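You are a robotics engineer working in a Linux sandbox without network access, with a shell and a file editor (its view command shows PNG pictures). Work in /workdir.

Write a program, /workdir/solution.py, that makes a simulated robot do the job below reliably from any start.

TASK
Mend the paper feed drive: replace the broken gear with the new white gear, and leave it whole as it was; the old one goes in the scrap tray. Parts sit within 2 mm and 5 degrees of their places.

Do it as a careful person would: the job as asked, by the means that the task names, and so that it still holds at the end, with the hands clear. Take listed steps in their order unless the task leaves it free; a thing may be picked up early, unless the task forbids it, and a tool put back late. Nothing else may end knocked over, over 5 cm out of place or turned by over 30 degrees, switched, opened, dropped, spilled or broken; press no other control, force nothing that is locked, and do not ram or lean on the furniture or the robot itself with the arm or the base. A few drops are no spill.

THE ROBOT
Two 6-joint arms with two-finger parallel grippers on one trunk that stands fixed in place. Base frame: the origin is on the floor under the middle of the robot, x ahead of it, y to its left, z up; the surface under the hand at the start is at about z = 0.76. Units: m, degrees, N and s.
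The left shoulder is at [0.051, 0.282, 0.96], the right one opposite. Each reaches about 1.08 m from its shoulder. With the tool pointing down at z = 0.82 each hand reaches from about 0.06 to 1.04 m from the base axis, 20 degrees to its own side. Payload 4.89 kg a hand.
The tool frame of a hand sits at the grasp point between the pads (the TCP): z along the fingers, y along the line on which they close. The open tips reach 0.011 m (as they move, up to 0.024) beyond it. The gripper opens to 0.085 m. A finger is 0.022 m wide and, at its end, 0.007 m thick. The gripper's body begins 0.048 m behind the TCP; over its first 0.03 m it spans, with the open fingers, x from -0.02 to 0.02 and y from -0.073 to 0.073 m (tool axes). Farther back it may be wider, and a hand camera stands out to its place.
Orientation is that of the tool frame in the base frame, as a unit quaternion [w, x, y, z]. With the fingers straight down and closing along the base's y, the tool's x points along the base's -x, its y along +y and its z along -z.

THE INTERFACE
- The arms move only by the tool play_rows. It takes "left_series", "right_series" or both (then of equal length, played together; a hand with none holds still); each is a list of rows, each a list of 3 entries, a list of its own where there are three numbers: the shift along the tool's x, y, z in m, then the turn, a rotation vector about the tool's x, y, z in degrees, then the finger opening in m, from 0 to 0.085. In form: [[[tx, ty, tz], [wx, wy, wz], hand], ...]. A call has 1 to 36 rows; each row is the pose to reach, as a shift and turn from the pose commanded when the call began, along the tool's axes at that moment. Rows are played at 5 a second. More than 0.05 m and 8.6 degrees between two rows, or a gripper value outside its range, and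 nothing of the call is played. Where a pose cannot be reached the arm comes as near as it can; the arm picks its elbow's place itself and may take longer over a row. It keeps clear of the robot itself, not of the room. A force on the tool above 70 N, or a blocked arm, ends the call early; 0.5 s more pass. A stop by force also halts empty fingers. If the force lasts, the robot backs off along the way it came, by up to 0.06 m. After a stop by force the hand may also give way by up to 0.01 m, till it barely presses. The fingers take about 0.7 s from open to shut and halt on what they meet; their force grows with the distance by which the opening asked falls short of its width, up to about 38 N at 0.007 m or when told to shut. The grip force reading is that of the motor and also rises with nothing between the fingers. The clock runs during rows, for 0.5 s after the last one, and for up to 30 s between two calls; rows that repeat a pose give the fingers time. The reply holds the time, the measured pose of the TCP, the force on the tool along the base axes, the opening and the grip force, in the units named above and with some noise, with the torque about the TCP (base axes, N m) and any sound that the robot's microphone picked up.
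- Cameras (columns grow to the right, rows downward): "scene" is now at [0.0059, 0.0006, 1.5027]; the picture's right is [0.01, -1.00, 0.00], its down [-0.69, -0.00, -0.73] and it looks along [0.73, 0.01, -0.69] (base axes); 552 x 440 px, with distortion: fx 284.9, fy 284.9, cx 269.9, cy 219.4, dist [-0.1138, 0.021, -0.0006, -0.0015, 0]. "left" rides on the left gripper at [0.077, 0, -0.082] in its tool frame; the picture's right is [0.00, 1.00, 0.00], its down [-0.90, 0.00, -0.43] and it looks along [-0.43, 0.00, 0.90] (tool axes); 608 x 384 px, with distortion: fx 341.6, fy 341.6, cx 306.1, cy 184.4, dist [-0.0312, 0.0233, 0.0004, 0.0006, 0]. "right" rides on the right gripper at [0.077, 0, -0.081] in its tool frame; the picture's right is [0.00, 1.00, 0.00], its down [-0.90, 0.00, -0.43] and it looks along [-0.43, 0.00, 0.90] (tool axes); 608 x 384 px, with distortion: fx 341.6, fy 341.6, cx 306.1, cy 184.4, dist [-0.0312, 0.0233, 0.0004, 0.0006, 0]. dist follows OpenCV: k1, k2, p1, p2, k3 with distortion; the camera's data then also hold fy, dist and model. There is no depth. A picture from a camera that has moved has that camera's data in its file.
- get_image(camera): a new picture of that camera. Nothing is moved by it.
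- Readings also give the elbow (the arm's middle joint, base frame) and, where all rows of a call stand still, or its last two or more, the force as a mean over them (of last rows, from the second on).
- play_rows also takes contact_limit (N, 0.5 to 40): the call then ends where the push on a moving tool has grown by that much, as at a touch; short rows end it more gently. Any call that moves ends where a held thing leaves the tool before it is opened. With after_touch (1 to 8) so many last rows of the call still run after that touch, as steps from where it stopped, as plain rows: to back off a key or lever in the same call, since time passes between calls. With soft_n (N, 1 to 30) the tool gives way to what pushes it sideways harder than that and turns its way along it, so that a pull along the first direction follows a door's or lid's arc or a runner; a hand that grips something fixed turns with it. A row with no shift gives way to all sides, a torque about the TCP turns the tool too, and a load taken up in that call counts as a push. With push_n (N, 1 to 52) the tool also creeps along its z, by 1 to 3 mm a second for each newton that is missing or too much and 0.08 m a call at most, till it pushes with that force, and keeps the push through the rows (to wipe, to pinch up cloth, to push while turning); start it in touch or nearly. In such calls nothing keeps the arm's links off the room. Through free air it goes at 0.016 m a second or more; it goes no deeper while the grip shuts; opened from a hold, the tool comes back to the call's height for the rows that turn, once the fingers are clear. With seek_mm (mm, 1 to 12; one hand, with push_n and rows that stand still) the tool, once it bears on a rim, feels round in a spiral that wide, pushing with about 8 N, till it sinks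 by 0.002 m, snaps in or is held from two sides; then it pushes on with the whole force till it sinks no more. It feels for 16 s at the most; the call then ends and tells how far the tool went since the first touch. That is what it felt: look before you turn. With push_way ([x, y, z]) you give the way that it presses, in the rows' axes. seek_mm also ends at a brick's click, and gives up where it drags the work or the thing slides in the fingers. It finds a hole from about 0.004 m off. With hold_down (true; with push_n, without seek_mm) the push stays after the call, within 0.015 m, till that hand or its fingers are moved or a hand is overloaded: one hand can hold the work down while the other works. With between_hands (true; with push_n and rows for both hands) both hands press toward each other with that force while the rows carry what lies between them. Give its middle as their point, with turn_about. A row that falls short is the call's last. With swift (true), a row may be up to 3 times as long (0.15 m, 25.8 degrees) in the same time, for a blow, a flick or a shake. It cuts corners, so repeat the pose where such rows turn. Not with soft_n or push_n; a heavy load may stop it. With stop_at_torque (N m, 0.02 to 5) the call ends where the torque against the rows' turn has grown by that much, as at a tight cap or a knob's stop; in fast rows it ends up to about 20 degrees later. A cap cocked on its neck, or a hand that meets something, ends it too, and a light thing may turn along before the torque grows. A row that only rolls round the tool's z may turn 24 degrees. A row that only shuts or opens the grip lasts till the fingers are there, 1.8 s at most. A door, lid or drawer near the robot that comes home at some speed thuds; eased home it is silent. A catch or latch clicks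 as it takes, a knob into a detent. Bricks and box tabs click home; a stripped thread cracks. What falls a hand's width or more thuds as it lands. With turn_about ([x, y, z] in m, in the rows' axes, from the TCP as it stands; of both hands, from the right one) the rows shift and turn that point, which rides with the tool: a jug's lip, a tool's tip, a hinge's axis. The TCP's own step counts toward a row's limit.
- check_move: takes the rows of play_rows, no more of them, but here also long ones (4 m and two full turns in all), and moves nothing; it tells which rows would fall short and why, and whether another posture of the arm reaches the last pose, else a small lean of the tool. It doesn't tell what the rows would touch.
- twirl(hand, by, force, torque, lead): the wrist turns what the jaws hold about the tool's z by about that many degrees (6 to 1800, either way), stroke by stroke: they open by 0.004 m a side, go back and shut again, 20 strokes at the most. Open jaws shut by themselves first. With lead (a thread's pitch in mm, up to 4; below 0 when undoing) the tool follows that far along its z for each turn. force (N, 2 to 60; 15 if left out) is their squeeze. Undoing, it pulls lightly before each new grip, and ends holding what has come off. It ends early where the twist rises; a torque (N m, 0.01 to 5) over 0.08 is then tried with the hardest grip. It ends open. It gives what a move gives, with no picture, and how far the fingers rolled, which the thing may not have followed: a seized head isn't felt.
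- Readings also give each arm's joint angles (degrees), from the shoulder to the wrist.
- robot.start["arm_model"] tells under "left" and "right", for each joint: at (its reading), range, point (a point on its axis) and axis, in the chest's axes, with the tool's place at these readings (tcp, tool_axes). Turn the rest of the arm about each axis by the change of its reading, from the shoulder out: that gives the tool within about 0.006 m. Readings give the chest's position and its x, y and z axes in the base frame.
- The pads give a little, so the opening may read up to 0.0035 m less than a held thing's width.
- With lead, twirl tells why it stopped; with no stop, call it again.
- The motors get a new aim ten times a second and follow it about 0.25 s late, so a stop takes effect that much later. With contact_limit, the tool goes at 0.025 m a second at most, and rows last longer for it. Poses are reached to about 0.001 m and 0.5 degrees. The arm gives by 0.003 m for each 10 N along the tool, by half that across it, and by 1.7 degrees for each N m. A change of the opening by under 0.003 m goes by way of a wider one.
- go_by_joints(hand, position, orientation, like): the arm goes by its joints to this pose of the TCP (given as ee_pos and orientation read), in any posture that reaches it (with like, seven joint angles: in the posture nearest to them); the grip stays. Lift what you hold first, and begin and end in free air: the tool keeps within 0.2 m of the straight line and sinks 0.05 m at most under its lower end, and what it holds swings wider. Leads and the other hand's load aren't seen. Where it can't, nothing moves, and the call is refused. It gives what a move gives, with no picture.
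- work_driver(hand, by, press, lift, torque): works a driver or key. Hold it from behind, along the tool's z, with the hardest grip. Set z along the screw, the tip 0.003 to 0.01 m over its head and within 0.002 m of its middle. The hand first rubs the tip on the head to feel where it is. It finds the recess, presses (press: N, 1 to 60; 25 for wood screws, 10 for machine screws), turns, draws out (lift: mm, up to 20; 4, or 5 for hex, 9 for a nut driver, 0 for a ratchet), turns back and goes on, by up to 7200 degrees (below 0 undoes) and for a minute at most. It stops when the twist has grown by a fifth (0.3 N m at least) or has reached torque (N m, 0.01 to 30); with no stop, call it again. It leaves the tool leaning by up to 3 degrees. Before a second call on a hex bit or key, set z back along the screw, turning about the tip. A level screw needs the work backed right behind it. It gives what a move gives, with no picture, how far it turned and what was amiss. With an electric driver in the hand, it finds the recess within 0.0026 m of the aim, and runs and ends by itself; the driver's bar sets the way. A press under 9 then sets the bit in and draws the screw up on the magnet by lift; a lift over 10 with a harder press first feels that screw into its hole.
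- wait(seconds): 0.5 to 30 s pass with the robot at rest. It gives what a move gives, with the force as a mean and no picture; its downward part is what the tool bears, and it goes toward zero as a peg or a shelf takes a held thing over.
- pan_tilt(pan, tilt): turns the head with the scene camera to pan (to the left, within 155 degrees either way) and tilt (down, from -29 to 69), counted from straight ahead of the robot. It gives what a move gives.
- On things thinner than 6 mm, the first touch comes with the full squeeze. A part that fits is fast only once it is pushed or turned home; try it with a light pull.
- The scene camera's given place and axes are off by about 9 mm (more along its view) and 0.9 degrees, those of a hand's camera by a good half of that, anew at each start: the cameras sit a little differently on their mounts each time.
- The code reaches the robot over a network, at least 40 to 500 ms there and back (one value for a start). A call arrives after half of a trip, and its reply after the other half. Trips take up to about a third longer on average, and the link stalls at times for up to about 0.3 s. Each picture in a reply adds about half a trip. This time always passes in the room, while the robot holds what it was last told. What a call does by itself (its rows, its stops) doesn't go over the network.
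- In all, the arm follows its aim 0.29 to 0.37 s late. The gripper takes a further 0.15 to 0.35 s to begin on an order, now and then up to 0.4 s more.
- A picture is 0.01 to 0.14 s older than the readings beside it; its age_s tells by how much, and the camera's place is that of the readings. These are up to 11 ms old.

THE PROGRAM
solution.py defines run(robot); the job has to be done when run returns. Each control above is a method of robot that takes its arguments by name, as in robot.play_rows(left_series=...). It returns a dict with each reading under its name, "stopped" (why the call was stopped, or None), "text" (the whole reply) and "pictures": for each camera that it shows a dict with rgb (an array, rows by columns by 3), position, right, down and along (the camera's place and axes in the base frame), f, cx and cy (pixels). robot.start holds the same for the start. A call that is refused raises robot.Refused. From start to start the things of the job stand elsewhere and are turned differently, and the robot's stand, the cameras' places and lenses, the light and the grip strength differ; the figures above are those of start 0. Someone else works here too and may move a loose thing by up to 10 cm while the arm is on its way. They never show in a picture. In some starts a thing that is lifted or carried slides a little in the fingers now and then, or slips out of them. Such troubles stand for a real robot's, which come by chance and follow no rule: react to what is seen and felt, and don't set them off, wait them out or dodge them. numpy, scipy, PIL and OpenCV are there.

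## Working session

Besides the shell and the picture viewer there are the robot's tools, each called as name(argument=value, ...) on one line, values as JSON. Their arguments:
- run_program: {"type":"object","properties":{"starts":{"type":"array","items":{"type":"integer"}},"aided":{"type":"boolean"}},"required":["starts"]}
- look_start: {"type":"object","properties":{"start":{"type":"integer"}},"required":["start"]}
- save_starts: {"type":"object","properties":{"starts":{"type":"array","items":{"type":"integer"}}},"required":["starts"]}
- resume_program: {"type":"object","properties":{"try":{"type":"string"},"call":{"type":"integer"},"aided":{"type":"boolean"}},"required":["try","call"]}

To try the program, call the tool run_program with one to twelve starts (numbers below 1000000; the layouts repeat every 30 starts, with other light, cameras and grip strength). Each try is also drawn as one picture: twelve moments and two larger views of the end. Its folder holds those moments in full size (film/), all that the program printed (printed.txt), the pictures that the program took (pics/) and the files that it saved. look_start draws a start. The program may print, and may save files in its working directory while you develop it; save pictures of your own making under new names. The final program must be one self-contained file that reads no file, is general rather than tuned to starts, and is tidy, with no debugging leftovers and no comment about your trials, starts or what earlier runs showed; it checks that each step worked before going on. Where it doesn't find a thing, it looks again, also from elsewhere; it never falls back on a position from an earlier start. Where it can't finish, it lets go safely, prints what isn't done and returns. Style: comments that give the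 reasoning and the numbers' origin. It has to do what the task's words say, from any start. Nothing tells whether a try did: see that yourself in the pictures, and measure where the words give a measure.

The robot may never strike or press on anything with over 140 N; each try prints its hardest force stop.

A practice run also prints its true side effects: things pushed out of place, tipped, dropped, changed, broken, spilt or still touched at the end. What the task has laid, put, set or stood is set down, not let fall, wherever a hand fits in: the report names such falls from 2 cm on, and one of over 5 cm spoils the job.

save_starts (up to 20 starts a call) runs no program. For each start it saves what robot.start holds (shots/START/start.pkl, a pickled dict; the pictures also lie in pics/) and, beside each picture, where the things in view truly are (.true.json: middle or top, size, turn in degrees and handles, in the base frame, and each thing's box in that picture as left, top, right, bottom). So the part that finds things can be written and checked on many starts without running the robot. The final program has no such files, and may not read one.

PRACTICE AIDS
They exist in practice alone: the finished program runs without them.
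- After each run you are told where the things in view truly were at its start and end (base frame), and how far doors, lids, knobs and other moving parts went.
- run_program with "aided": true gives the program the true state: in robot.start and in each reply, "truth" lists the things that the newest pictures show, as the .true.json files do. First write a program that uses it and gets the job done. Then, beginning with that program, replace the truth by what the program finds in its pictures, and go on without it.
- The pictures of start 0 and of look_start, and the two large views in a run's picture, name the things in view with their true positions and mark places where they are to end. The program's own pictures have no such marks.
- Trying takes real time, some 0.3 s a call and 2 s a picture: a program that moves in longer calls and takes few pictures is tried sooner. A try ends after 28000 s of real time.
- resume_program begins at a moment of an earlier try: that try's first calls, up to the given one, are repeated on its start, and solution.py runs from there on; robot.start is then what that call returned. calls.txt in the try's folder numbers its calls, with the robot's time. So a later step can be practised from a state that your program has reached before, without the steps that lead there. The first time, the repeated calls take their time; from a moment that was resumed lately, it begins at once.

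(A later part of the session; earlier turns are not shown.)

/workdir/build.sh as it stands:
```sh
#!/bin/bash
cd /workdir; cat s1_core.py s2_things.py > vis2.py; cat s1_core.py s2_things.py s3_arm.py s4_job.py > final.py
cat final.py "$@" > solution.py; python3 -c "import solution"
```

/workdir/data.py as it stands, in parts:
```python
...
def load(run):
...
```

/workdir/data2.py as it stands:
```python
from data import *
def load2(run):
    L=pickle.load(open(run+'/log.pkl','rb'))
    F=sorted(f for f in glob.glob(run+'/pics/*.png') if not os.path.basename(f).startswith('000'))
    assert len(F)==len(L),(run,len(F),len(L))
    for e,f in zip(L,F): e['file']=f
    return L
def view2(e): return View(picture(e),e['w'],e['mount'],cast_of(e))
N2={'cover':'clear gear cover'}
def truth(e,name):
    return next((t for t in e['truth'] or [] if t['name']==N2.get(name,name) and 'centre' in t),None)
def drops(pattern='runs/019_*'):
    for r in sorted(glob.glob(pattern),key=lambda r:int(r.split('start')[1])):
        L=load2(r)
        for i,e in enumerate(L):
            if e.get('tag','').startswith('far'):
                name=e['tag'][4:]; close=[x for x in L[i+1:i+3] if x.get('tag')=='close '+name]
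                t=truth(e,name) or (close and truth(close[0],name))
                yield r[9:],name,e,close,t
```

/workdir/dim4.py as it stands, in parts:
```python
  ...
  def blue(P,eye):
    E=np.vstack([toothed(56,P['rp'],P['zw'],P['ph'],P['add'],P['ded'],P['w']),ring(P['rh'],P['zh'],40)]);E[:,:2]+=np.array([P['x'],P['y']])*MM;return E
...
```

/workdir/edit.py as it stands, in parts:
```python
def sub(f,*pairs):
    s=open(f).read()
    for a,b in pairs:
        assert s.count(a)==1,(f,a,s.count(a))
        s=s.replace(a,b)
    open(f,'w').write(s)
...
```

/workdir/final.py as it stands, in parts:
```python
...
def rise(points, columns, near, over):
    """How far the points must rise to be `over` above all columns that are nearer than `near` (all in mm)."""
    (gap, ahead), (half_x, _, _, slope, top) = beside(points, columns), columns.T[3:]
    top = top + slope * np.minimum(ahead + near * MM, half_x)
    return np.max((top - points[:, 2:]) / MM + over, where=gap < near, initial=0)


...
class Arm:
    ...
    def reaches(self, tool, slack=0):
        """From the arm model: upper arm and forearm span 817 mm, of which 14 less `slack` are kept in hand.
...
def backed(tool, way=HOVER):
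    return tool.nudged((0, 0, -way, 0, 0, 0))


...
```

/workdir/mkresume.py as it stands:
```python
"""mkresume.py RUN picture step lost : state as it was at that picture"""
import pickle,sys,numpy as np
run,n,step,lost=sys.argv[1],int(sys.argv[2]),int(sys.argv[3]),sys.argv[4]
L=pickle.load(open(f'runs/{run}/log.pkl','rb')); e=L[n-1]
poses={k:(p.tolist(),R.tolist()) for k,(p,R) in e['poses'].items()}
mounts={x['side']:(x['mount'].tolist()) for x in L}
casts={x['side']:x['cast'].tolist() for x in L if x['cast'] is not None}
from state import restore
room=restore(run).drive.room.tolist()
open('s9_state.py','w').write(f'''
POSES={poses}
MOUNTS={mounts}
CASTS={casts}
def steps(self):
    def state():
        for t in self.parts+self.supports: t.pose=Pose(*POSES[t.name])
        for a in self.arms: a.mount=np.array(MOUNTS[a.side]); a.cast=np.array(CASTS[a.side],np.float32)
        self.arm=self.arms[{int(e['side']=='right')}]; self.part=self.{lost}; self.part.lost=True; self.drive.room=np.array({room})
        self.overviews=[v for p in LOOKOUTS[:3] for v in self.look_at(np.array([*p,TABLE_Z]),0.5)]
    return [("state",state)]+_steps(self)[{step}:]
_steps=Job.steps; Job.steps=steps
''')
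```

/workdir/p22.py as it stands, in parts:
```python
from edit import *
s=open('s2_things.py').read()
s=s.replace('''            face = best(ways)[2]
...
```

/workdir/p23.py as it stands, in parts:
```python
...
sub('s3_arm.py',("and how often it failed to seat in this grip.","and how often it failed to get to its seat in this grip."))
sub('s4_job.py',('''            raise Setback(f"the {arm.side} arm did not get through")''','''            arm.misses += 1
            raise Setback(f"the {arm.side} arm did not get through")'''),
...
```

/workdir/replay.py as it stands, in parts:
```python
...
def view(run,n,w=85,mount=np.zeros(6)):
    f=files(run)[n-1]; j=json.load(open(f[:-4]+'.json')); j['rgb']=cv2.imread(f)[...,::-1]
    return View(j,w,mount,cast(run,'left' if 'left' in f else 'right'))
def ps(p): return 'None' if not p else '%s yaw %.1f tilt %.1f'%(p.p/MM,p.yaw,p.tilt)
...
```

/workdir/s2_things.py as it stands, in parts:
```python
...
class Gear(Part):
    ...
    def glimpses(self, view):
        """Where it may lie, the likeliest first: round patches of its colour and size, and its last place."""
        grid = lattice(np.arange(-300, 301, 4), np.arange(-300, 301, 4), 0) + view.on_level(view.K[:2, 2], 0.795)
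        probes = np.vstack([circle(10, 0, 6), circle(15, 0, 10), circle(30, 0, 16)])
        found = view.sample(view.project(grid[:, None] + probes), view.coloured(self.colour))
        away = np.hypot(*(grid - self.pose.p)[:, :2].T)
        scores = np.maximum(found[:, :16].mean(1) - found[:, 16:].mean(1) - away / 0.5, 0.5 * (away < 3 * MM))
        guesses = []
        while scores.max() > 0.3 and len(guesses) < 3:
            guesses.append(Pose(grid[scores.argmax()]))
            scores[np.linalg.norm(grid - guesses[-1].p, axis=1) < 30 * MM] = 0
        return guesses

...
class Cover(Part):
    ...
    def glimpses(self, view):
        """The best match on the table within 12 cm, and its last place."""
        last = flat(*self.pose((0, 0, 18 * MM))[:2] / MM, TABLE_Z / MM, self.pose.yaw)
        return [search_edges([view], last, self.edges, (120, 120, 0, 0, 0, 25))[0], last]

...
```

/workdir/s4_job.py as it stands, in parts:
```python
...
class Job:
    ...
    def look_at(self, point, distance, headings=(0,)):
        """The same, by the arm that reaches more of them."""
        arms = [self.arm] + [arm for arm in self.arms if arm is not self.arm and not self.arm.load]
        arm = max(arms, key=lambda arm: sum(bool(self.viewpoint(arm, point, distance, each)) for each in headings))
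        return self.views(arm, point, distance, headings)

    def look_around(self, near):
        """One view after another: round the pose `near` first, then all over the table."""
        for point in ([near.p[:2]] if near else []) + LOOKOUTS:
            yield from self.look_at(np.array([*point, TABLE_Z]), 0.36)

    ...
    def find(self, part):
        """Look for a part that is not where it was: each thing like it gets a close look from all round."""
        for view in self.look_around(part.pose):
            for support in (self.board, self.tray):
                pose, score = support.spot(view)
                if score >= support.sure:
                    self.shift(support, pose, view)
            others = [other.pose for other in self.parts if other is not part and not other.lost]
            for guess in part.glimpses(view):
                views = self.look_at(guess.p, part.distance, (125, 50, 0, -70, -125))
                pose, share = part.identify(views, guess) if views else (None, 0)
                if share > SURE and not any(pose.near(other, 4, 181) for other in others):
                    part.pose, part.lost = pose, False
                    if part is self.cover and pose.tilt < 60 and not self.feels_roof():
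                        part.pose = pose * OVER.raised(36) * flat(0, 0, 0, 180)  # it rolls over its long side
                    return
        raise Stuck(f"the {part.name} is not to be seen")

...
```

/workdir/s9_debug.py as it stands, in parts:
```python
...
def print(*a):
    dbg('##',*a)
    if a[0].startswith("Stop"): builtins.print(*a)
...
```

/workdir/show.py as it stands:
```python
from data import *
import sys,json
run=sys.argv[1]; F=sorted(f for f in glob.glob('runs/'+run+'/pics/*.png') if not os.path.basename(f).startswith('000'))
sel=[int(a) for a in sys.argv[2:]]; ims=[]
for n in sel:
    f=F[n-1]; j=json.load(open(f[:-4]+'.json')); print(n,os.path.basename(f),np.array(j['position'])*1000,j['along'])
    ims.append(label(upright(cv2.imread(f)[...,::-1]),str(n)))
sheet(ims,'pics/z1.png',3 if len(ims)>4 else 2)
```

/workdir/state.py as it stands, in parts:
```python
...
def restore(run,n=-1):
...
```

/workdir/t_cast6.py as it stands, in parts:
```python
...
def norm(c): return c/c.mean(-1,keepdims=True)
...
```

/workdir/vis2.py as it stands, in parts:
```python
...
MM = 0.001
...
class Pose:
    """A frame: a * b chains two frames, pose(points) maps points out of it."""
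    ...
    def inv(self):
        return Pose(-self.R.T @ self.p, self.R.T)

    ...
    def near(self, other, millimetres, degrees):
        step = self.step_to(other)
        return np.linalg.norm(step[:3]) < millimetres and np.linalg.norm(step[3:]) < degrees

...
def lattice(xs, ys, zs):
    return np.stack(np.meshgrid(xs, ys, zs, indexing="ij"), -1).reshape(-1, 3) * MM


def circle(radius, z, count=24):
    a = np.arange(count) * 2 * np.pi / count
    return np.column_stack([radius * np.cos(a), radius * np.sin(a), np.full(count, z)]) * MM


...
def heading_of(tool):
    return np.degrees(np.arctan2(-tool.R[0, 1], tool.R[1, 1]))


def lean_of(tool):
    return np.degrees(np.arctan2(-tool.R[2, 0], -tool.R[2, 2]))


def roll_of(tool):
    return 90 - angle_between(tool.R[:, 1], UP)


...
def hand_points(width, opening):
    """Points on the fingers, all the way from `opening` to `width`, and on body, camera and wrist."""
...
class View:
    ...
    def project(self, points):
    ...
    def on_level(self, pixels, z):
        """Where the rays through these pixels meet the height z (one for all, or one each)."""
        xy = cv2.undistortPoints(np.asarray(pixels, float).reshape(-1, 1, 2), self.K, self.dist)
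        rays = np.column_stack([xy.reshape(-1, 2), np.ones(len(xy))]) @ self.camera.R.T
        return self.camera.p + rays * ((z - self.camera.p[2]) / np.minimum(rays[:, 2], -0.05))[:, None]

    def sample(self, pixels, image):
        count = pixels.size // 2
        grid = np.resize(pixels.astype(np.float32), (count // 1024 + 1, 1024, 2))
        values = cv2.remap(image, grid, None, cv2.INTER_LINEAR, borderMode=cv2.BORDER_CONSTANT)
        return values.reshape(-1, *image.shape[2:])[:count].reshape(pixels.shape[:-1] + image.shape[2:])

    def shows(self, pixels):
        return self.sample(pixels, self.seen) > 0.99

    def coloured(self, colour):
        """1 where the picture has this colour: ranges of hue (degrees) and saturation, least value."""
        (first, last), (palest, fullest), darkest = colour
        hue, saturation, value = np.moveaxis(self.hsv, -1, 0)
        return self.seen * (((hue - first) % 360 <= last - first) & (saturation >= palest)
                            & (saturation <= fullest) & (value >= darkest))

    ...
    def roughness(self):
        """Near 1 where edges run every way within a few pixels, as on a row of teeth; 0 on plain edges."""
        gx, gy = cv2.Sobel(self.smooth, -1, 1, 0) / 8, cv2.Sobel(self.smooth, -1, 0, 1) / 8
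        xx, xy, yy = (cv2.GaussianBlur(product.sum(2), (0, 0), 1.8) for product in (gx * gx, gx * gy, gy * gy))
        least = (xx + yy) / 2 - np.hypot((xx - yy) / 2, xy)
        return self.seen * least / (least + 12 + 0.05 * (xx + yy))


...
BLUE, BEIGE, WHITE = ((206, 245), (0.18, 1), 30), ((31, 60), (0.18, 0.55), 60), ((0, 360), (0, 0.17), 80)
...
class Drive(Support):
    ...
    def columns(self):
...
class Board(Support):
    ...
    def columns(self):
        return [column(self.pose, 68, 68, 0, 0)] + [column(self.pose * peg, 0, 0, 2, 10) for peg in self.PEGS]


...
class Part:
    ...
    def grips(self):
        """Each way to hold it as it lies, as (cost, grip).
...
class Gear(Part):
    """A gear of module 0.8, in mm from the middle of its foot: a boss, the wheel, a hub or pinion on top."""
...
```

```bash
cd /workdir; cat > t_gl3.py <<'EOF'
from data2 import *
import pickle,time,sys
from collections import Counter
P={g.name:g for g in (Gear("blue gear", BLUE, 56, 13.2, 18, 27),Gear("broken gear", BEIGE, 50, 6.8, 11.7, 22), Gear("white gear", WHITE, 50, 6.8, 11.7, 22))}
D=pickle.load(open('gl.pkl','rb'))
def variants(self,view):
    grid = lattice(np.arange(-300, 301, 4), np.arange(-300, 301, 4), 0) + view.on_level(view.K[:2, 2], 0.795)
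    probes = np.vstack([circle(10, 0, 6), circle(15, 0, 10), circle(30, 0, 16)])
    found = view.sample(view.project(grid[:, None] + probes), view.coloured(self.colour))
    away = np.hypot(*(grid - self.pose.p)[:, :2].T)
    col=found[:, :16].mean(1) - found[:, 16:].mean(1)
    rough=view.roughness()
    out={'old':np.maximum(col - away / 0.5, 0.5 * (away < 3 * MM))}
    for blur in (2,3):
      R=cv2.GaussianBlur(rough,(0,0),blur)
      rim=np.max([view.sample(view.project(grid[:, None] + circle(self.radius*k, 0, 16)), R).mean(1) for k in (0.8,0.95)],axis=0)
      for w in (1,2,3):
        out[f'b{blur}w{w}']=np.maximum(col+w*rim*found[:, :16].mean(1) - away / 0.5, 0.5 * (away < 3 * MM))
    out['_']=(col,rim,away)
    return grid,out
def peaks(grid,scores,n=8):
    scores=scores.copy(); g=[]
    while scores.max()>0.3 and len(g)<n:
        g.append((grid[scores.argmax()],scores.max(),scores.argmax())); scores[np.linalg.norm(grid-g[-1][0],axis=1)<30*MM]=0
    return g
res={}
for r,n,name,e,t in D:
    g=P[name]; g.pose=Pose(*e['poses'][name]); v=view2(e); c=np.array(t['centre'])
    px=v.project(c)
    if not v.shows(px[None])[0]: continue
    grid,out=variants(g,v); col,rim,away=out.pop('_')
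    line=[]
    for k,s in out.items():
        pk=peaks(grid,s); rank=next((i for i,(p,_,_) in enumerate(pk) if np.hypot(*(p-c)[:2])<0.03),9)
        res.setdefault((name,k),[]).append(rank); line.append(rank)
    if max(line)>0:
        pk=peaks(grid,out['old'],4)
        print(r,n,name,line,'tilt',t['tilt'],'z',round(c[2]*1000),'moved %.0f'%(np.hypot(*(c-g.pose.p)[:2])/MM),[(int(np.hypot(*(p-c)[:2])/MM),round(float(col[i]),2),round(float(rim[i]),2)) for p,s,i in pk])
for k,v in res.items(): print(k,sorted(Counter(v).items()))
EOF
time python3 t_gl3.py
```

```text
032_start134 21 white gear [0, 0, 0, 1, 0, 0, 1] tilt 180 z 771 moved 36 [(10, 1.0, 0.28), (33, -0.12, 0.14), (84, 0.7, 0.39), (141, 0.66, 0.53)]
032_start135 23 white gear [0, 0, 0, 2, 0, 0, 2] tilt 0 z 771 moved 3 [(12, 1.0, 0.25), (74, 0.59, 0.54), (104, 0.52, 0.57), (50, 0.41, 0.38)]
032_start135 28 white gear [0, 0, 2, 3, 0, 1, 2] tilt 0 z 771 moved 54 [(7, 1.0, 0.24), (52, -0.06, 0.06), (129, 0.57, 0.54), (88, 0.42, 0.32)]
032_start136 17 blue gear [0, 0, 0, 0, 0, 0, 1] tilt 146 z 776 moved 77 [(7, 1.0, 0.18), (269, 1.0, 0.28), (78, 0.0, 0.27), (271, 0.9, 0.41)]
032_start139 26 blue gear [0, 0, 0, 1, 0, 0, 1] tilt 0 z 779 moved 0 [(3, 1.0, 0.19), (216, 0.95, 0.42)]
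038_start143 24 white gear [0, 0, 0, 1, 0, 0, 1] tilt 0 z 777 moved 14 [(11, 0.98, 0.3), (122, 0.59, 0.35), (176, 0.67, 0.53), (146, 0.62, 0.07)]
038_start144 17 white gear [0, 0, 1, 1, 0, 1, 1] tilt 0 z 777 moved 42 [(8, 0.96, 0.28), (41, -0.19, 0.12), (119, 0.62, 0.22), (124, 0.64, 0.6)]
038_start144 25 white gear [0, 0, 0, 1, 0, 0, 1] tilt 0 z 777 moved 11 [(5, 0.99, 0.27), (122, 0.73, 0.47), (74, 0.58, 0.34), (186, 0.75, 0.02)]
038_start145 18 white gear [0, 0, 0, 1, 0, 0, 2] tilt 0 z 777 moved 42 [(4, 0.98, 0.19), (42, -0.12, 0.03), (218, 0.74, 0.08)]
038_start146 16 white gear [0, 0, 1, 3, 0, 0, 3] tilt 0 z 777 moved 34 [(2, 1.0, 0.21), (31, -0.07, 0.09), (158, 0.63, 0.29), (198, 0.66, 0.14)]
038_start146 24 white gear [0, 0, 1, 1, 0, 1, 1] tilt 0 z 777 moved 5 [(14, 1.0, 0.28), (86, 0.73, 0.28), (195, 0.81, 0.02), (127, 0.69, 0.6)]
039_start152 21 white gear [0, 0, 0, 1, 0, 0, 0] tilt 143 z 772 moved 74 [(2, 0.97, 0.42), (92, 0.69, 0.41), (75, -0.2, 0.27), (56, 0.54, 0.38)]
039_start152 28 white gear [0, 0, 0, 1, 0, 0, 0] tilt 0 z 771 moved 8 [(13, 1.0, 0.28), (121, 0.57, 0.11)]
039_start152 35 white gear [0, 0, 0, 1, 0, 0, 1] tilt 143 z 772 moved 18 [(6, 0.91, 0.3), (119, 0.56, 0.14)]
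039_start152 42 white gear [0, 0, 0, 1, 0, 0, 1] tilt 0 z 771 moved 4 [(9, 1.0, 0.23)]
039_start152 47 white gear [0, 0, 0, 1, 0, 0, 1] tilt 0 z 771 moved 69 [(10, 1.0, 0.23), (66, 0.08, 0.14), (72, 0.52, 0.36), (68, 0.5, 0.17)]
040_start43 24 blue gear [0, 0, 1, 1, 0, 1, 1] tilt 37 z 774 moved 72 [(12, 1.0, 0.19), (257, 1.0, 0.42), (70, 0.05, 0.3), (292, 0.95, 0.29)]
043_start175 24 blue gear [0, 0, 0, 1, 0, 0, 1] tilt 0 z 773 moved 5 [(4, 1.0, 0.22), (219, 1.0, 0.46), (245, 0.94, 0.29)]
043_start176 27 white gear [0, 0, 0, 1, 0, 0, 1] tilt 0 z 771 moved 3 [(7, 0.95, 0.28), (128, 0.72, 0.48), (105, 0.61, 0.46), (53, 0.43, 0.23)]
043_start176 36 blue gear [0, 0, 0, 1, 0, 0, 1] tilt 180 z 773 moved 48 [(11, 1.0, 0.25), (173, 0.92, 0.43), (45, -0.19, 0.07)]
043_start184 14 blue gear [0, 1, 1, 1, 1, 1, 1] tilt 37 z 774 moved 68 [(13, 0.84, 0.31), (199, 1.0, 0.46), (65, 0.0, 0.11)]
043_start184 26 white gear [0, 0, 1, 3, 0, 1, 3] tilt 143 z 772 moved 47 [(19, 0.81, 0.24), (64, 0.56, 0.54), (90, 0.62, 0.04)]
043_start184 42 blue gear [0, 0, 2, 2, 0, 2, 2] tilt 180 z 773 moved 66 [(15, 1.0, 0.21), (212, 1.0, 0.34), (180, 0.97, 0.4), (69, 0.0, 0.35)]
043_start185 22 white gear [0, 0, 0, 1, 0, 0, 1] tilt 143 z 772 moved 43 [(9, 0.98, 0.31), (41, 0.38, 0.19), (100, 0.62, 0.35), (142, 0.69, 0.08)]
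043_start186 15 blue gear [0, 0, 0, 1, 0, 0, 1] tilt 0 z 773 moved 2 [(4, 1.0, 0.24), (227, 0.99, 0.47)]
044_start189 14 blue gear [1, 1, 1, 1, 1, 1, 1] tilt 54 z 778 moved 25 [(168, 0.98, 0.44), (11, 0.59, 0.33)]
044_start189 19 blue gear [1, 1, 1, 1, 1, 1, 1] tilt 54 z 778 moved 27 [(176, 0.99, 0.45), (11, 0.55, 0.32)]
044_start189 24 blue gear [0, 1, 1, 1, 1, 1, 1] tilt 54 z 778 moved 26 [(15, 0.64, 0.27), (233, 1.0, 0.3)]
044_start189 30 blue gear [0, 0, 1, 1, 0, 1, 1] tilt 54 z 778 moved 26 [(6, 0.77, 0.28), (237, 1.0, 0.34), (154, 0.75, 0.33)]
045_start189 4 blue gear [1, 1, 1, 1, 1, 1, 1] tilt 54 z 778 moved 25 [(171, 0.94, 0.44), (8, 0.56, 0.33)]
046_start200 16 blue gear [0, 0, 0, 0, 0, 0, 1] tilt 180 z 773 moved 40 [(3, 1.0, 0.29), (260, 0.98, 0.46), (42, -0.12, 0.33), (289, 0.92, 0.33)]
046_start202 93 blue gear [9, 9, 9, 9, 9, 9, 9] tilt 37 z 774 moved 114 [(37, 0.81, 0.18)]
046_start203 14 blue gear [0, 0, 0, 0, 0, 0, 1] tilt 180 z 773 moved 56 [(21, 1.0, 0.31), (223, 1.0, 0.48), (53, -0.12, 0.13), (211, 0.85, 0.27)]
046_start204 30 white gear [1, 0, 0, 1, 0, 0, 0] tilt 143 z 772 moved 67 [(67, -0.06, 0.27), (18, 0.66, 0.38), (121, 0.55, 0.36), (58, 0.56, 0.34)]
046_start205 15 blue gear [0, 0, 1, 1, 0, 1, 1] tilt 0 z 773 moved 3 [(5, 1.0, 0.14), (209, 0.98, 0.41), (239, 0.86, 0.26)]
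046_start206 19 blue gear [0, 0, 0, 1, 0, 0, 1] tilt 0 z 773 moved 3 [(4, 1.0, 0.15), (168, 0.9, 0.41)]
046_start207 50 blue gear [0, 0, 1, 1, 0, 1, 1] tilt 37 z 774 moved 120 [(17, 0.88, 0.4), (120, 0.0, 0.06), (214, 0.99, 0.48)]
046_start207 86 blue gear [0, 0, 0, 1, 0, 0, 1] tilt 37 z 774 moved 85 [(10, 0.86, 0.28), (148, 0.86, 0.39), (86, 0.0, 0.3), (238, 0.88, 0.26)]
050_start1014 4 blue gear [0, 0, 1, 1, 0, 1, 1] tilt 90 z 782 moved 28 [(7, 0.77, 0.4), (244, 1.0, 0.48), (28, -0.15, 0.26), (250, 0.9, 0.33)]
050_start1014 11 blue gear [0, 0, 1, 1, 0, 1, 1] tilt 90 z 782 moved 14 [(4, 0.83, 0.38), (244, 1.0, 0.46), (248, 0.94, 0.32)]
051_start209 15 blue gear [1, 1, 1, 1, 1, 1, 1] tilt 60 z 779 moved 77 [(220, 1.0, 0.38), (1, 0.69, 0.3), (75, 0.0, 0.26)]
051_start209 39 white gear [9, 4, 9, 9, 4, 7, 9] tilt 35 z 775 moved 77 [(79, 0.05, 0.23), (113, 0.62, 0.33), (142, 0.57, 0.41), (63, 0.49, 0.38)]
051_start209 68 white gear [4, 5, 6, 6, 5, 6, 6] tilt 35 z 775 moved 77 [(78, 0.09, 0.21), (140, 0.64, 0.39), (47, 0.54, 0.09), (184, 0.73, 0.11)]
051_start209 81 white gear [9, 9, 6, 9, 9, 6, 9] tilt 35 z 775 moved 77 [(89, 0.62, 0.14), (81, 0.56, 0.21), (135, 0.86, 0.28), (37, 0.49, 0.33)]
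051_start209 93 white gear [1, 1, 3, 3, 1, 3, 3] tilt 35 z 775 moved 77 [(77, 0.08, 0.29), (20, 0.67, 0.28), (54, 0.53, 0.27), (53, 0.56, 0.12)]
051_start209 107 white gear [9, 2, 3, 3, 2, 2, 3] tilt 35 z 775 moved 77 [(120, 0.7, 0.35), (108, 0.61, 0.11), (63, 0.56, 0.22), (147, 0.63, 0.29)]
051_start209 136 white gear [9, 2, 2, 2, 2, 2, 2] tilt 35 z 775 moved 77 [(90, 0.58, 0.18), (95, 0.68, 0.18), (84, 0.56, 0.27), (37, 0.64, 0.28)]
051_start210 35 white gear [0, 0, 0, 1, 0, 0, 1] tilt 0 z 771 moved 0 [(11, 1.0, 0.21), (68, 0.5, 0.19), (194, 0.75, 0.04), (94, 0.54, 0.54)]
051_start211 22 white gear [0, 0, 0, 1, 0, 0, 1] tilt 0 z 771 moved 2 [(8, 1.0, 0.34), (123, 0.7, 0.55), (54, 0.44, 0.23), (99, 0.51, 0.46)]
051_start213 20 blue gear [0, 0, 0, 1, 0, 0, 1] tilt 0 z 779 moved 2 [(4, 1.0, 0.23), (226, 0.93, 0.45)]
051_start213 42 white gear [0, 0, 2, 1, 0, 1, 1] tilt 0 z 771 moved 1 [(16, 0.86, 0.32), (64, 0.71, 0.09), (61, 0.6, 0.51), (118, 0.59, 0.21)]
051_start214 29 white gear [0, 0, 0, 1, 0, 0, 1] tilt 0 z 771 moved 5 [(11, 1.0, 0.33), (126, 0.68, 0.59), (188, 0.67, 0.02)]
051_start215 16 blue gear [0, 0, 0, 1, 0, 0, 1] tilt 0 z 773 moved 2 [(5, 1.0, 0.21), (203, 1.0, 0.43)]
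051_start218 16 blue gear [1, 1, 1, 1, 1, 1, 1] tilt 64 z 780 moved 81 [(269, 1.0, 0.4), (4, 0.73, 0.45), (81, 0.0, 0.21)]
055_start220 22 white gear [3, 2, 2, 2, 1, 1, 2] tilt 143 z 772 moved 88 [(90, 0.05, 0.18), (109, 0.58, 0.33), (151, 0.56, 0.4), (14, 0.54, 0.41)]
055_start220 38 white gear [9, 5, 4, 3, 5, 4, 4] tilt 143 z 772 moved 88 [(90, -0.19, 0.07), (136, 0.62, 0.15), (99, 0.56, 0.5), (59, 0.48, 0.21)]
055_start220 54 white gear [4, 2, 2, 2, 3, 3, 2] tilt 143 z 772 moved 88 [(76, 0.69, 0.36), (112, 0.59, 0.11), (72, 0.54, 0.15), (124, 0.66, 0.28)]
055_start220 100 white gear [7, 4, 3, 3, 4, 2, 2] tilt 143 z 772 moved 88 [(74, 0.65, 0.19), (87, 0.31, 0.17), (51, 0.62, 0.17), (108, 0.73, 0.09)]
055_start220 114 white gear [9, 5, 4, 4, 5, 4, 3] tilt 143 z 772 moved 88 [(100, 0.6, 0.16), (89, -0.13, 0.11), (152, 0.64, 0.37), (49, 0.56, 0.49)]
055_start221 30 white gear [3, 3, 5, 6, 2, 4, 7] tilt 143 z 772 moved 58 [(58, -0.14, 0.15), (133, 0.69, 0.12), (41, 0.56, 0.54), (20, 0.44, 0.43)]
055_start221 46 white gear [1, 0, 2, 2, 0, 2, 2] tilt 143 z 772 moved 58 [(57, 0.01, 0.18), (9, 0.56, 0.4), (145, 0.75, 0.15)]
055_start222 28 blue gear [0, 0, 0, 1, 0, 0, 1] tilt 0 z 779 moved 1 [(3, 1.0, 0.22), (227, 1.0, 0.46)]
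055_start222 65 blue gear [0, 0, 0, 1, 0, 0, 1] tilt 0 z 779 moved 3 [(5, 1.0, 0.22), (215, 0.99, 0.46)]
055_start223 29 white gear [0, 0, 1, 1, 0, 1, 1] tilt 143 z 772 moved 25 [(8, 0.81, 0.33), (67, 0.65, 0.43), (24, -0.6, 0.34), (59, 0.51, 0.15)]
055_start223 41 white gear [0, 0, 0, 1, 0, 0, 1] tilt 0 z 771 moved 9 [(12, 1.0, 0.32), (92, 0.56, 0.29), (163, 0.68, 0.18)]
055_start226 21 blue gear [0, 0, 1, 1, 0, 1, 1] tilt 37 z 774 moved 78 [(2, 1.0, 0.22), (221, 1.0, 0.32), (77, 0.0, 0.23)]
055_start227 35 white gear [0, 0, 0, 1, 0, 0, 1] tilt 0 z 771 moved 23 [(9, 1.0, 0.31), (23, -0.29, 0.21), (85, 0.56, 0.51), (73, 0.58, 0.11)]
055_start228 34 white gear [0, 0, 0, 1, 0, 0, 0] tilt 0 z 771 moved 50 [(11, 0.69, 0.42), (49, 0.21, 0.18), (117, 0.62, 0.38), (210, 0.74, 0.12)]
055_start228 47 blue gear [1, 1, 1, 1, 1, 1, 1] tilt 20 z 774 moved 46 [(100, 1.0, 0.33), (4, 0.68, 0.2), (45, 0.0, 0.21)]
('broken gear', 'old') [(0, 26)]
('broken gear', 'b2w1') [(0, 26)]
('broken gear', 'b2w2') [(0, 26)]
('broken gear', 'b2w3') [(0, 26)]
('broken gear', 'b3w1') [(0, 26)]
('broken gear', 'b3w2') [(0, 26)]
('broken gear', 'b3w3') [(0, 26)]
('white gear', 'old') [(0, 45), (1, 3), (3, 2), (4, 2), (7, 1), (9, 6)]
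('white gear', 'b2w1') [(0, 47), (1, 1), (2, 4), (3, 1), (4, 2), (5, 3), (9, 1)]
('white gear', 'b2w2') [(0, 39), (1, 5), (2, 6), (3, 3), (4, 2), (5, 1), (6, 2), (9, 1)]
('white gear', 'b2w3') [(0, 20), (1, 22), (2, 5), (3, 7), (4, 1), (6, 2), (9, 2)]
('white gear', 'b3w1') [(0, 47), (1, 2), (2, 3), (3, 1), (4, 2), (5, 3), (9, 1)]
('white gear', 'b3w2') [(0, 40), (1, 7), (2, 4), (3, 2), (4, 3), (6, 2), (7, 1)]
('white gear', 'b3w3') [(0, 24), (1, 17), (2, 8), (3, 5), (4, 1), (6, 1), (7, 1), (9, 2)]
('blue gear', 'old') [(0, 79), (1, 6), (9, 1)]
('blue gear', 'b2w1') [(0, 77), (1, 8), (9, 1)]
('blue gear', 'b2w2') [(0, 69), (1, 15), (2, 1), (9, 1)]
('blue gear', 'b2w3') [(0, 59), (1, 25), (2, 1), (9, 1)]
('blue gear', 'b3w1') [(0, 77), (1, 8), (9, 1)]
('blue gear', 'b3w2') [(0, 69), (1, 15), (2, 1), (9, 1)]
('blue gear', 'b3w3') [(0, 56), (1, 28), (2, 1), (9, 1)]
real	0m31.410s
user	0m25.798s
sys	0m6.385s
```

```bash
cd /workdir; cat state.py; cat t_push.py; grep -n "identify\|PLAN\|##" runs/055_start221/debug.txt | tail -22 | cut -c1-220
```

```text
from replay import *
import pickle
def restore(run,n=-1):
    L=pickle.load(open(f'runs/{run}/log.pkl','rb'))
    class R:
        start={s+k:v for s,y in (('left',.5),('right',-.5)) for k,v in (('_orientation',[0,0,1,0]),('_ee_pos',[.5,y,1.08]),('_grip_width',.085),('_ft_force',[0,0,0]))}
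    job=Job(R()); e=L[n]
    for t in job.parts+job.supports:
        if t.name in e['poses']: t.pose=Pose(*e['poses'][t.name])
        if t.name in e['after']: t.pose=Pose(*e['after'][t.name][:2])
    mounts={x['side']:x['mount'] for x in L}
    job.overviews=[view(run,x['n'],x['w'],mounts[x['side']]) for x in L if 'survey' in x['by'] and 'calibrate' not in x['by'] and 'locate' not in x['by']]
    job.drive.measure_room(job.overviews,job.tray)
    return job
from state import *
import time
job=restore('035_start137'); part=job.part=job.cover
Job.use=lambda s,a:print('use',a.side); Job.travel=lambda s,g,o:print('travel',ps(g),heading_of(g)); Arm.move=lambda s,*g,**k:print('move',[ps(x) for x in g])
P=part.pose
for dx,dy,dyaw in ((0,0,0),(0,30,0),(-2,-20,3),(0,10,1.5),(0,60,0)):
    part.pose=Pose(P.p+np.array([dx,dy,0])*MM,P.R@turn(UP,dyaw)); part.lost=False; t=time.time()
    print(dx,dy,dyaw,bool(job.plan(part,job.bare_table(part),0,0)),job.push_aside(part),ps(part.pose),'%.1f s'%(time.time()-t))
38:## Done: take the cover off.
39:PLAN blue gear right h90 Goal lean20 roll-0 rho20 [-0.0 -3.9 26.3] w44/57 2.1s
48:## DROP blue gear [788.5  54.6 760.0] yaw -0.4 tilt 0.1 {'centre': [0.724, 0.0, 0.774], 'yaw': -150.0, 'tilt': 37}
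49:## Going on from a fresh look: dropped.
59:  pic 21 identify blue gear [717.0   5.1 761.8] yaw 5.7 tilt 36.3 share 1.00 step [-71.2 -50.0   1.5  24.3  27.0  -0.0] err [-0.1 -0.3 -1.4] true tilt 37 yaw -60.0 5.7s
60:PLAN blue gear right h-33 Goal lean-1 roll7 rho35 [-7.1  4.1 27.4] w44/51 0.9s
77:## Done: take the blue gear off.
78:PLAN broken gear right h90 Goal lean0 roll-0 rho0 [-0.0 -0.0 23.9] w39/52 0.2s
94:## Done: scrap the broken gear.
95:PLAN white gear right h86 Goal lean5 roll0 rho5 [ 0.4  1.4 26.2] w39/52 0.3s
106:## DROP white gear [731.4 194.1 760.0] yaw -168.1 tilt 0.1 {'centre': [0.789, 0.187, 0.772], 'yaw': -95.0, 'tilt': 143}
107:## Going on from a fresh look: dropped.
119:  pic 35 identify white gear [769.5 207.9 808.8] yaw 53.5 tilt 97.5 share 0.16 step [-40.2  -5.7  48.8  83.2 -99.7 113.1] err [-27.3  28.5  35.3] true tilt 143 yaw -5.0 6.9s
127:  pic 40 identify white gear [665.3 100.7 827.2] yaw -71.1 tilt 88.5 share 0.18 step [  84.0   77.6   67.3 -119.3  -12.6  122.4] err [-113.0  -84.0   55.4] true tilt 143 yaw -5.0 6.4s
135:  pic 45 identify white gear [789.9 184.5 773.8] yaw 0.9 tilt 19.7 share 0.18 step [-55.2  21.5  13.9   4.8 -28.7 165.7] err [-0.1  1.1 12.2] true tilt 143 yaw -5.0 5.4s
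146:  pic 51 identify white gear [770.6 203.9 814.0] yaw 60.5 tilt 122.6 share 0.16 step [ -40.4   -1.6   54.0   80.8 -130.2   83.1] err [-24.1  24.2  36.1] true tilt 143 yaw -5.0 5.8s
153:  pic 56 identify white gear [795.2 188.5 781.4] yaw -4.4 tilt 143.4 share 0.81 step [-61.3  18.6  21.5  16.2 142.8   7.0] err [-0.2 -0.0  0.6] true tilt 143 yaw -5.0 4.7s
154:PLAN white gear none 0.1s
155:PLAN white gear none 2.8s
156:PLAN white gear none 0.1s
157:PLAN white gear none 2.9s
158:## Stopping, because there is no way to grip the white gear. Not done: fit the white gear, refit the blue gear, refit the cover, check the scrap tray.
```

```bash
cd /workdir; ./build.sh; cat replay.py | head -20; cat > t_221.py <<'EOF'
from state import *
job=restore('055_start221'); part=job.part=job.white; part.lost=False
print(ps(part.pose), 'drive',ps(job.drive.pose),'board',ps(job.board.pose),'blue',ps(job.blue.pose))
print('in drive frame',job.drive.pose.inv()(part.pose.p)/MM,'room',job.drive.room)
cols=job.columns(part)
res=[]
for cost,grip in part.grips():
    tool=part.pose*grip.pose
    pts=hand_points(grip.width,grip.opening)
    need=[max(rise(backed(tool,w)(pts),c[None],0.5,-1) for w in (0,22,44)) for c in cols]
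    res.append((max(need),int(np.argmax(need)),[a.reaches(tool,2) for a in job.arms],round(heading_of(tool)),round(lean_of(tool)),round(roll_of(tool)),grip.width,grip.opening))
res.sort(key=lambda r:r[0])
for r in res[:15]: print(r, (cols[r[1]]/MM).round())
EOF
python3 t_221.py; python3 show.py 055_start221 53 54 55 56
```

```text
import glob, os, json, cv2, numpy as np, importlib
import final as F
from final import *
np.set_printoptions(suppress=True, linewidth=200, precision=1, floatmode='fixed')
def files(run): return sorted(f for f in glob.glob('runs/'+run+'/pics/*.png') if not os.path.basename(f).startswith('000'))
def cast(run,side): return colour_cast(cv2.imread([f for f in files(run) if side in f][0])[...,::-1])
def view(run,n,w=85,mount=np.zeros(6)):
    f=files(run)[n-1]; j=json.load(open(f[:-4]+'.json')); j['rgb']=cv2.imread(f)[...,::-1]
    return View(j,w,mount,cast(run,'left' if 'left' in f else 'right'))
def ps(p): return 'None' if not p else '%s yaw %.1f tilt %.1f'%(p.p/MM,p.yaw,p.tilt)
def draw(v,pairs,k=2,box=None):
    im=cv2.resize(np.clip(v.rgb,0,255).astype(np.uint8),None,fx=k,fy=k,interpolation=cv2.INTER_CUBIC)
    for pts,col in pairs:
        for u in v.project(pts): cv2.circle(im,tuple(np.round((u+0.5)*k*16-8).astype(int)),16,col,-1,cv2.LINE_AA,4)
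    if box: im=im[box[1]*k:box[3]*k,box[0]*k:box[2]*k]
    return im[::-1,::-1].copy()
def save(ims,f,cols=2):
    while len(ims)%cols: ims.append(0*ims[0])
    cv2.imwrite(f,np.vstack([np.hstack(ims[i:i+cols]) for i in range(0,len(ims),cols)])[...,::-1])
[795.2 188.5 781.4] yaw -4.4 tilt 143.4 drive [789.7  70.1 802.0] yaw -0.4 tilt 0.0 board [740.5 277.0 766.0] yaw -169.5 tilt 0.0 blue [785.9 244.9 766.0] yaw 25.4 tilt 0.0
in drive frame [  4.7 118.4 -20.6] room [160 110  60  60  60  60  60  60 290 290 290 290  80  80  70  70  70  60  60  60  60  60  60  60  60]
(np.float64(5.842498228822325), 0, [np.True_, np.False_], -112, -15, -31, 39.0, 46.0) [   0.0    0.0    0.0 2000.0 2000.0    0.0    0.0  760.0]
(np.float64(5.842498228822325), 0, [np.True_, np.False_], 68, 15, 31, 39.0, 46.0) [   0.0    0.0    0.0 2000.0 2000.0    0.0    0.0  760.0]
(np.float64(7.083896724971339), 0, [np.True_, np.False_], -112, -15, -31, 39.0, 46.0) [   0.0    0.0    0.0 2000.0 2000.0    0.0    0.0  760.0]
(np.float64(7.083896724971339), 0, [np.True_, np.False_], 68, 15, 31, 39.0, 46.0) [   0.0    0.0    0.0 2000.0 2000.0    0.0    0.0  760.0]
(np.float64(7.3939234120941055), 0, [np.True_, np.False_], -112, -15, -31, 39.0, 52.0) [   0.0    0.0    0.0 2000.0 2000.0    0.0    0.0  760.0]
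(np.float64(7.3939234120941055), 0, [np.True_, np.False_], 68, 15, 31, 39.0, 52.0) [   0.0    0.0    0.0 2000.0 2000.0    0.0    0.0  760.0]
(np.float64(7.460826752622163), 28, [np.True_, np.False_], -112, -10, -31, 39.0, 52.0) [ 940.0  129.0   -7.0   70.0   30.0    0.0 2000.0  915.0]
(np.float64(7.460826752622163), 28, [np.True_, np.False_], -112, -10, -31, 39.0, 46.0) [ 940.0  129.0   -7.0   70.0   30.0    0.0 2000.0  915.0]
(np.float64(7.460826752622163), 28, [np.True_, np.False_], 68, 10, 31, 39.0, 52.0) [ 940.0  129.0   -7.0   70.0   30.0    0.0 2000.0  915.0]
(np.float64(7.460826752622163), 28, [np.True_, np.False_], 68, 10, 31, 39.0, 46.0) [ 940.0  129.0   -7.0   70.0   30.0    0.0 2000.0  915.0]
(np.float64(8.577695474879743), 3, [np.True_, np.False_], -40, 15, -31, 39.0, 52.0) [790.0  70.0  -7.0  20.0  90.0   0.0   0.0 800.0]
(np.float64(8.577695474879743), 3, [np.False_, np.False_], 140, -15, 31, 39.0, 52.0) [790.0  70.0  -7.0  20.0  90.0   0.0   0.0 800.0]
(np.float64(8.635321908243121), 0, [np.True_, np.False_], -112, -15, -31, 39.0, 52.0) [   0.0    0.0    0.0 2000.0 2000.0    0.0    0.0  760.0]
(np.float64(8.635321908243121), 0, [np.True_, np.False_], 68, 15, 31, 39.0, 52.0) [   0.0    0.0    0.0 2000.0 2000.0    0.0    0.0  760.0]
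(np.float64(8.816803529366979), 1, [np.True_, np.False_], 53, -8, 25, 39.0, 52.0) [790.0  70.0  -7.0  45.0  96.0   0.0   0.0 766.0]
53 183_left.png [735.9 133.1 969.7] [0.2737, 0.3306, -0.9032]
54 185_left.png [710.6 184.7 971.1] [0.4303, 0.0014, -0.9026]
55 187_left.png [755.7 251.3 961.6] [0.1474, -0.4034, -0.903]
56 189_left.png [819.1 241.9 972. ] [-0.2454, -0.3529, -0.9029]
```

```bash
cd /workdir; cat edit.py; cat > p24.py <<'EOF'
from edit import *
sub('s2_things.py',"while scores.max() > 0.3 and len(guesses) < 3:","while scores.max() > 0.3 and len(guesses) < 6:")
sub('s4_job.py','''        """Look for a part that is not where it was: each thing like it gets a close look from all round."""
        for view in self.look_around(part.pose):''','''        """Look for a part that is not where it was: each thing like it gets two close looks from all round."""
        tried = []
        for view in self.look_around(part.pose):''')
sub('s4_job.py','''            for guess in part.glimpses(view):
                views = self.look_at(''','''            for guess in part.glimpses(view):
                if part is not self.cover and sum(guess.near(other, 12, 181) for other in tried) >= 2:
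                    continue
                tried.append(guess)
                views = self.look_at(''')
EOF
python3 p24.py; grep -n "DROP" runs/055_start220/debug.txt; sed -n '/DROP white/,+3p' runs/055_start220/debug.txt | cut -c1-200;  grep -n -B3 "DROP white" runs/055_start220/debug.txt | cut -c1-160
```

```text
def sub(f,*pairs):
    s=open(f).read()
    for a,b in pairs:
        assert s.count(a)==1,(f,a,s.count(a))
        s=s.replace(a,b)
    open(f,'w').write(s)
def between_marks(f,a,b,new):
    s=open(f).read(); i=s.index(a); j=s.index(b,i) if b else len(s)
    open(f,'w').write(s[:i]+new+s[j:])
81:## DROP white gear [740.2  17.7 760.0] yaw 74.4 tilt 0.2 {'centre': [0.824, 0.044, 0.772], 'yaw': 142.0, 'tilt': 143}
## DROP white gear [740.2  17.7 760.0] yaw 74.4 tilt 0.2 {'centre': [0.824, 0.044, 0.772], 'yaw': 142.0, 'tilt': 143}
## Going on from a fresh look: dropped.
    73 r travel travel t168 17 [ 661.6   17.9 1004.6] h-0 e [-0.6  0.2  1.7] F [-0.8 -0.7 -0.3] w84.8
  spot peg board 0.88 [705.2 249.2 766.0] yaw -96.8 tilt 0.0 err [6.2 3.2] true tilt 0 yaw -8.0
78-    69 r take bring t157 6 [656.4 214.1 834.4] h96 e [0.3 0.5 0.5] F [ 0.1  0.5 -0.1] w38.8
79-    70 r travel travel t161 15 [740.1  17.7 873.1] h89 e [-0.7 -0.4  1.0] F [ 0.5  0.0 -0.6] w38.8
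80-    71 r travel put t164 11 [738.4  -2.8 908.4] h89 e [-0.2  0.4  1.3] F [0.1 0.2 0.3] w84.8
81:## DROP white gear [740.2  17.7 760.0] yaw 74.4 tilt 0.2 {'centre': [0.824, 0.044, 0.772], 'yaw': 142.0, 'tilt': 143}Traceback (most recent call last):
  File "/workdir/p24.py", line 2, in <module>
    sub('s2_things.py',"while scores.max() > 0.3 and len(guesses) < 3:","while scores.max() > 0.3 and len(guesses) < 6:")
    ~~~^^^^^^^^^^^^^^^^^^^^^^^^^^^^^^^^^^^^^^^^^^^^^^^^^^^^^^^^^^^^^^^^^^^^^^^^^^^^^^^^^^^^^^^^^^^^^^^^^^^^^^^^^^^^^^^^^^
  File "/workdir/edit.py", line 3, in sub
    for a,b in pairs:
        ^^^
ValueError: too many values to unpack (expected 2)
```

```bash
cd /workdir; cat > p24.py <<'EOF'
from edit import *
sub('s2_things.py',("while scores.max() > 0.3 and len(guesses) < 3:","while scores.max() > 0.3 and len(guesses) < 6:"))
EOF
python3 p24.py; diff s4_job.py old/s4_pre24.py; ./build.sh; python3 mkresume.py 055_start220 21 4 white; ./build.sh s9_debug.py s9_state.py; sed -n 70,76p runs/055_start220/calls.txt | cut -c1-150; grep -n "pic 2[012]" runs/055_start220/debug.txt | cut -c1-160
```

```text
70 160.6 s play_rows
71 163.8 s play_rows
72 164.0 s get_image
73 168.5 s play_rows
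74 168.8 s get_image
75 174.9 s play_rows
76 175.2 s get_image
73:  pic 20 standing white gear [656.1 213.6 766.0] yaw 81.5 tilt 0.0 share 0.98 step [-0.7 -0.2  0.0  0.0  0.0 -0.0] err [ 0.1 -0.4  0.0] true tilt 0 yaw -8.0 
86:  pic 22 glimpses white gear [[738.0, 16.0, 795.0], [758.0, -44.0, 795.0], [706.0, -52.0, 795.0]] [0.824, 0.044, 0.772] 0.1s
```

resume_program(try="055_start220", call=72, aided=true)

```text
start 220: the program ran to its end; ended at 1541 s after 474 calls; force stops 0; side effects: none; picture: runs/056_start220/film.png
truly, at the start (base frame, m): black gear middle [0.74, 0.043, 0.81], turned -90.0 degrees; white gear middle [0.656, 0.214, 0.777], turned -98.0 degrees; blue gear middle [0.74, -0.012, 0.816], turned -90.0 degrees; clear gear cover middle [0.74, 0.02, 0.82], turned -90.0 degrees; broken gear middle [0.74, 0.016, 0.814], turned -90.0 degrees; scrap tray top [0.643, -0.192, 0.764], turned -61.0 degrees; scrap tray middle [0.643, -0.192, 0.772], turned -61.0 degrees; gear peg board middle [0.699, 0.246, 0.768], turned -98.0 degrees; printer module middle [0.858, -0.319, 0.779], turned 88.0 degrees
truly, at the end (base frame, m): black gear middle [0.74, 0.043, 0.81], turned -90.0 degrees; white gear middle [0.824, 0.044, 0.772], turned 142.0 degrees; blue gear middle [0.732, 0.203, 0.779], turned -83.0 degrees; clear gear cover middle [0.621, 0.021, 0.778], turned -90.0 degrees; broken gear middle [0.644, -0.191, 0.775], turned -90.0 degrees; scrap tray top [0.643, -0.192, 0.764], turned -61.0 degrees
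Stopping, because the white gear is not to be seen. Not done: fit the white gear, refit the blue gear, refit the cover, check the scrap tray.
```

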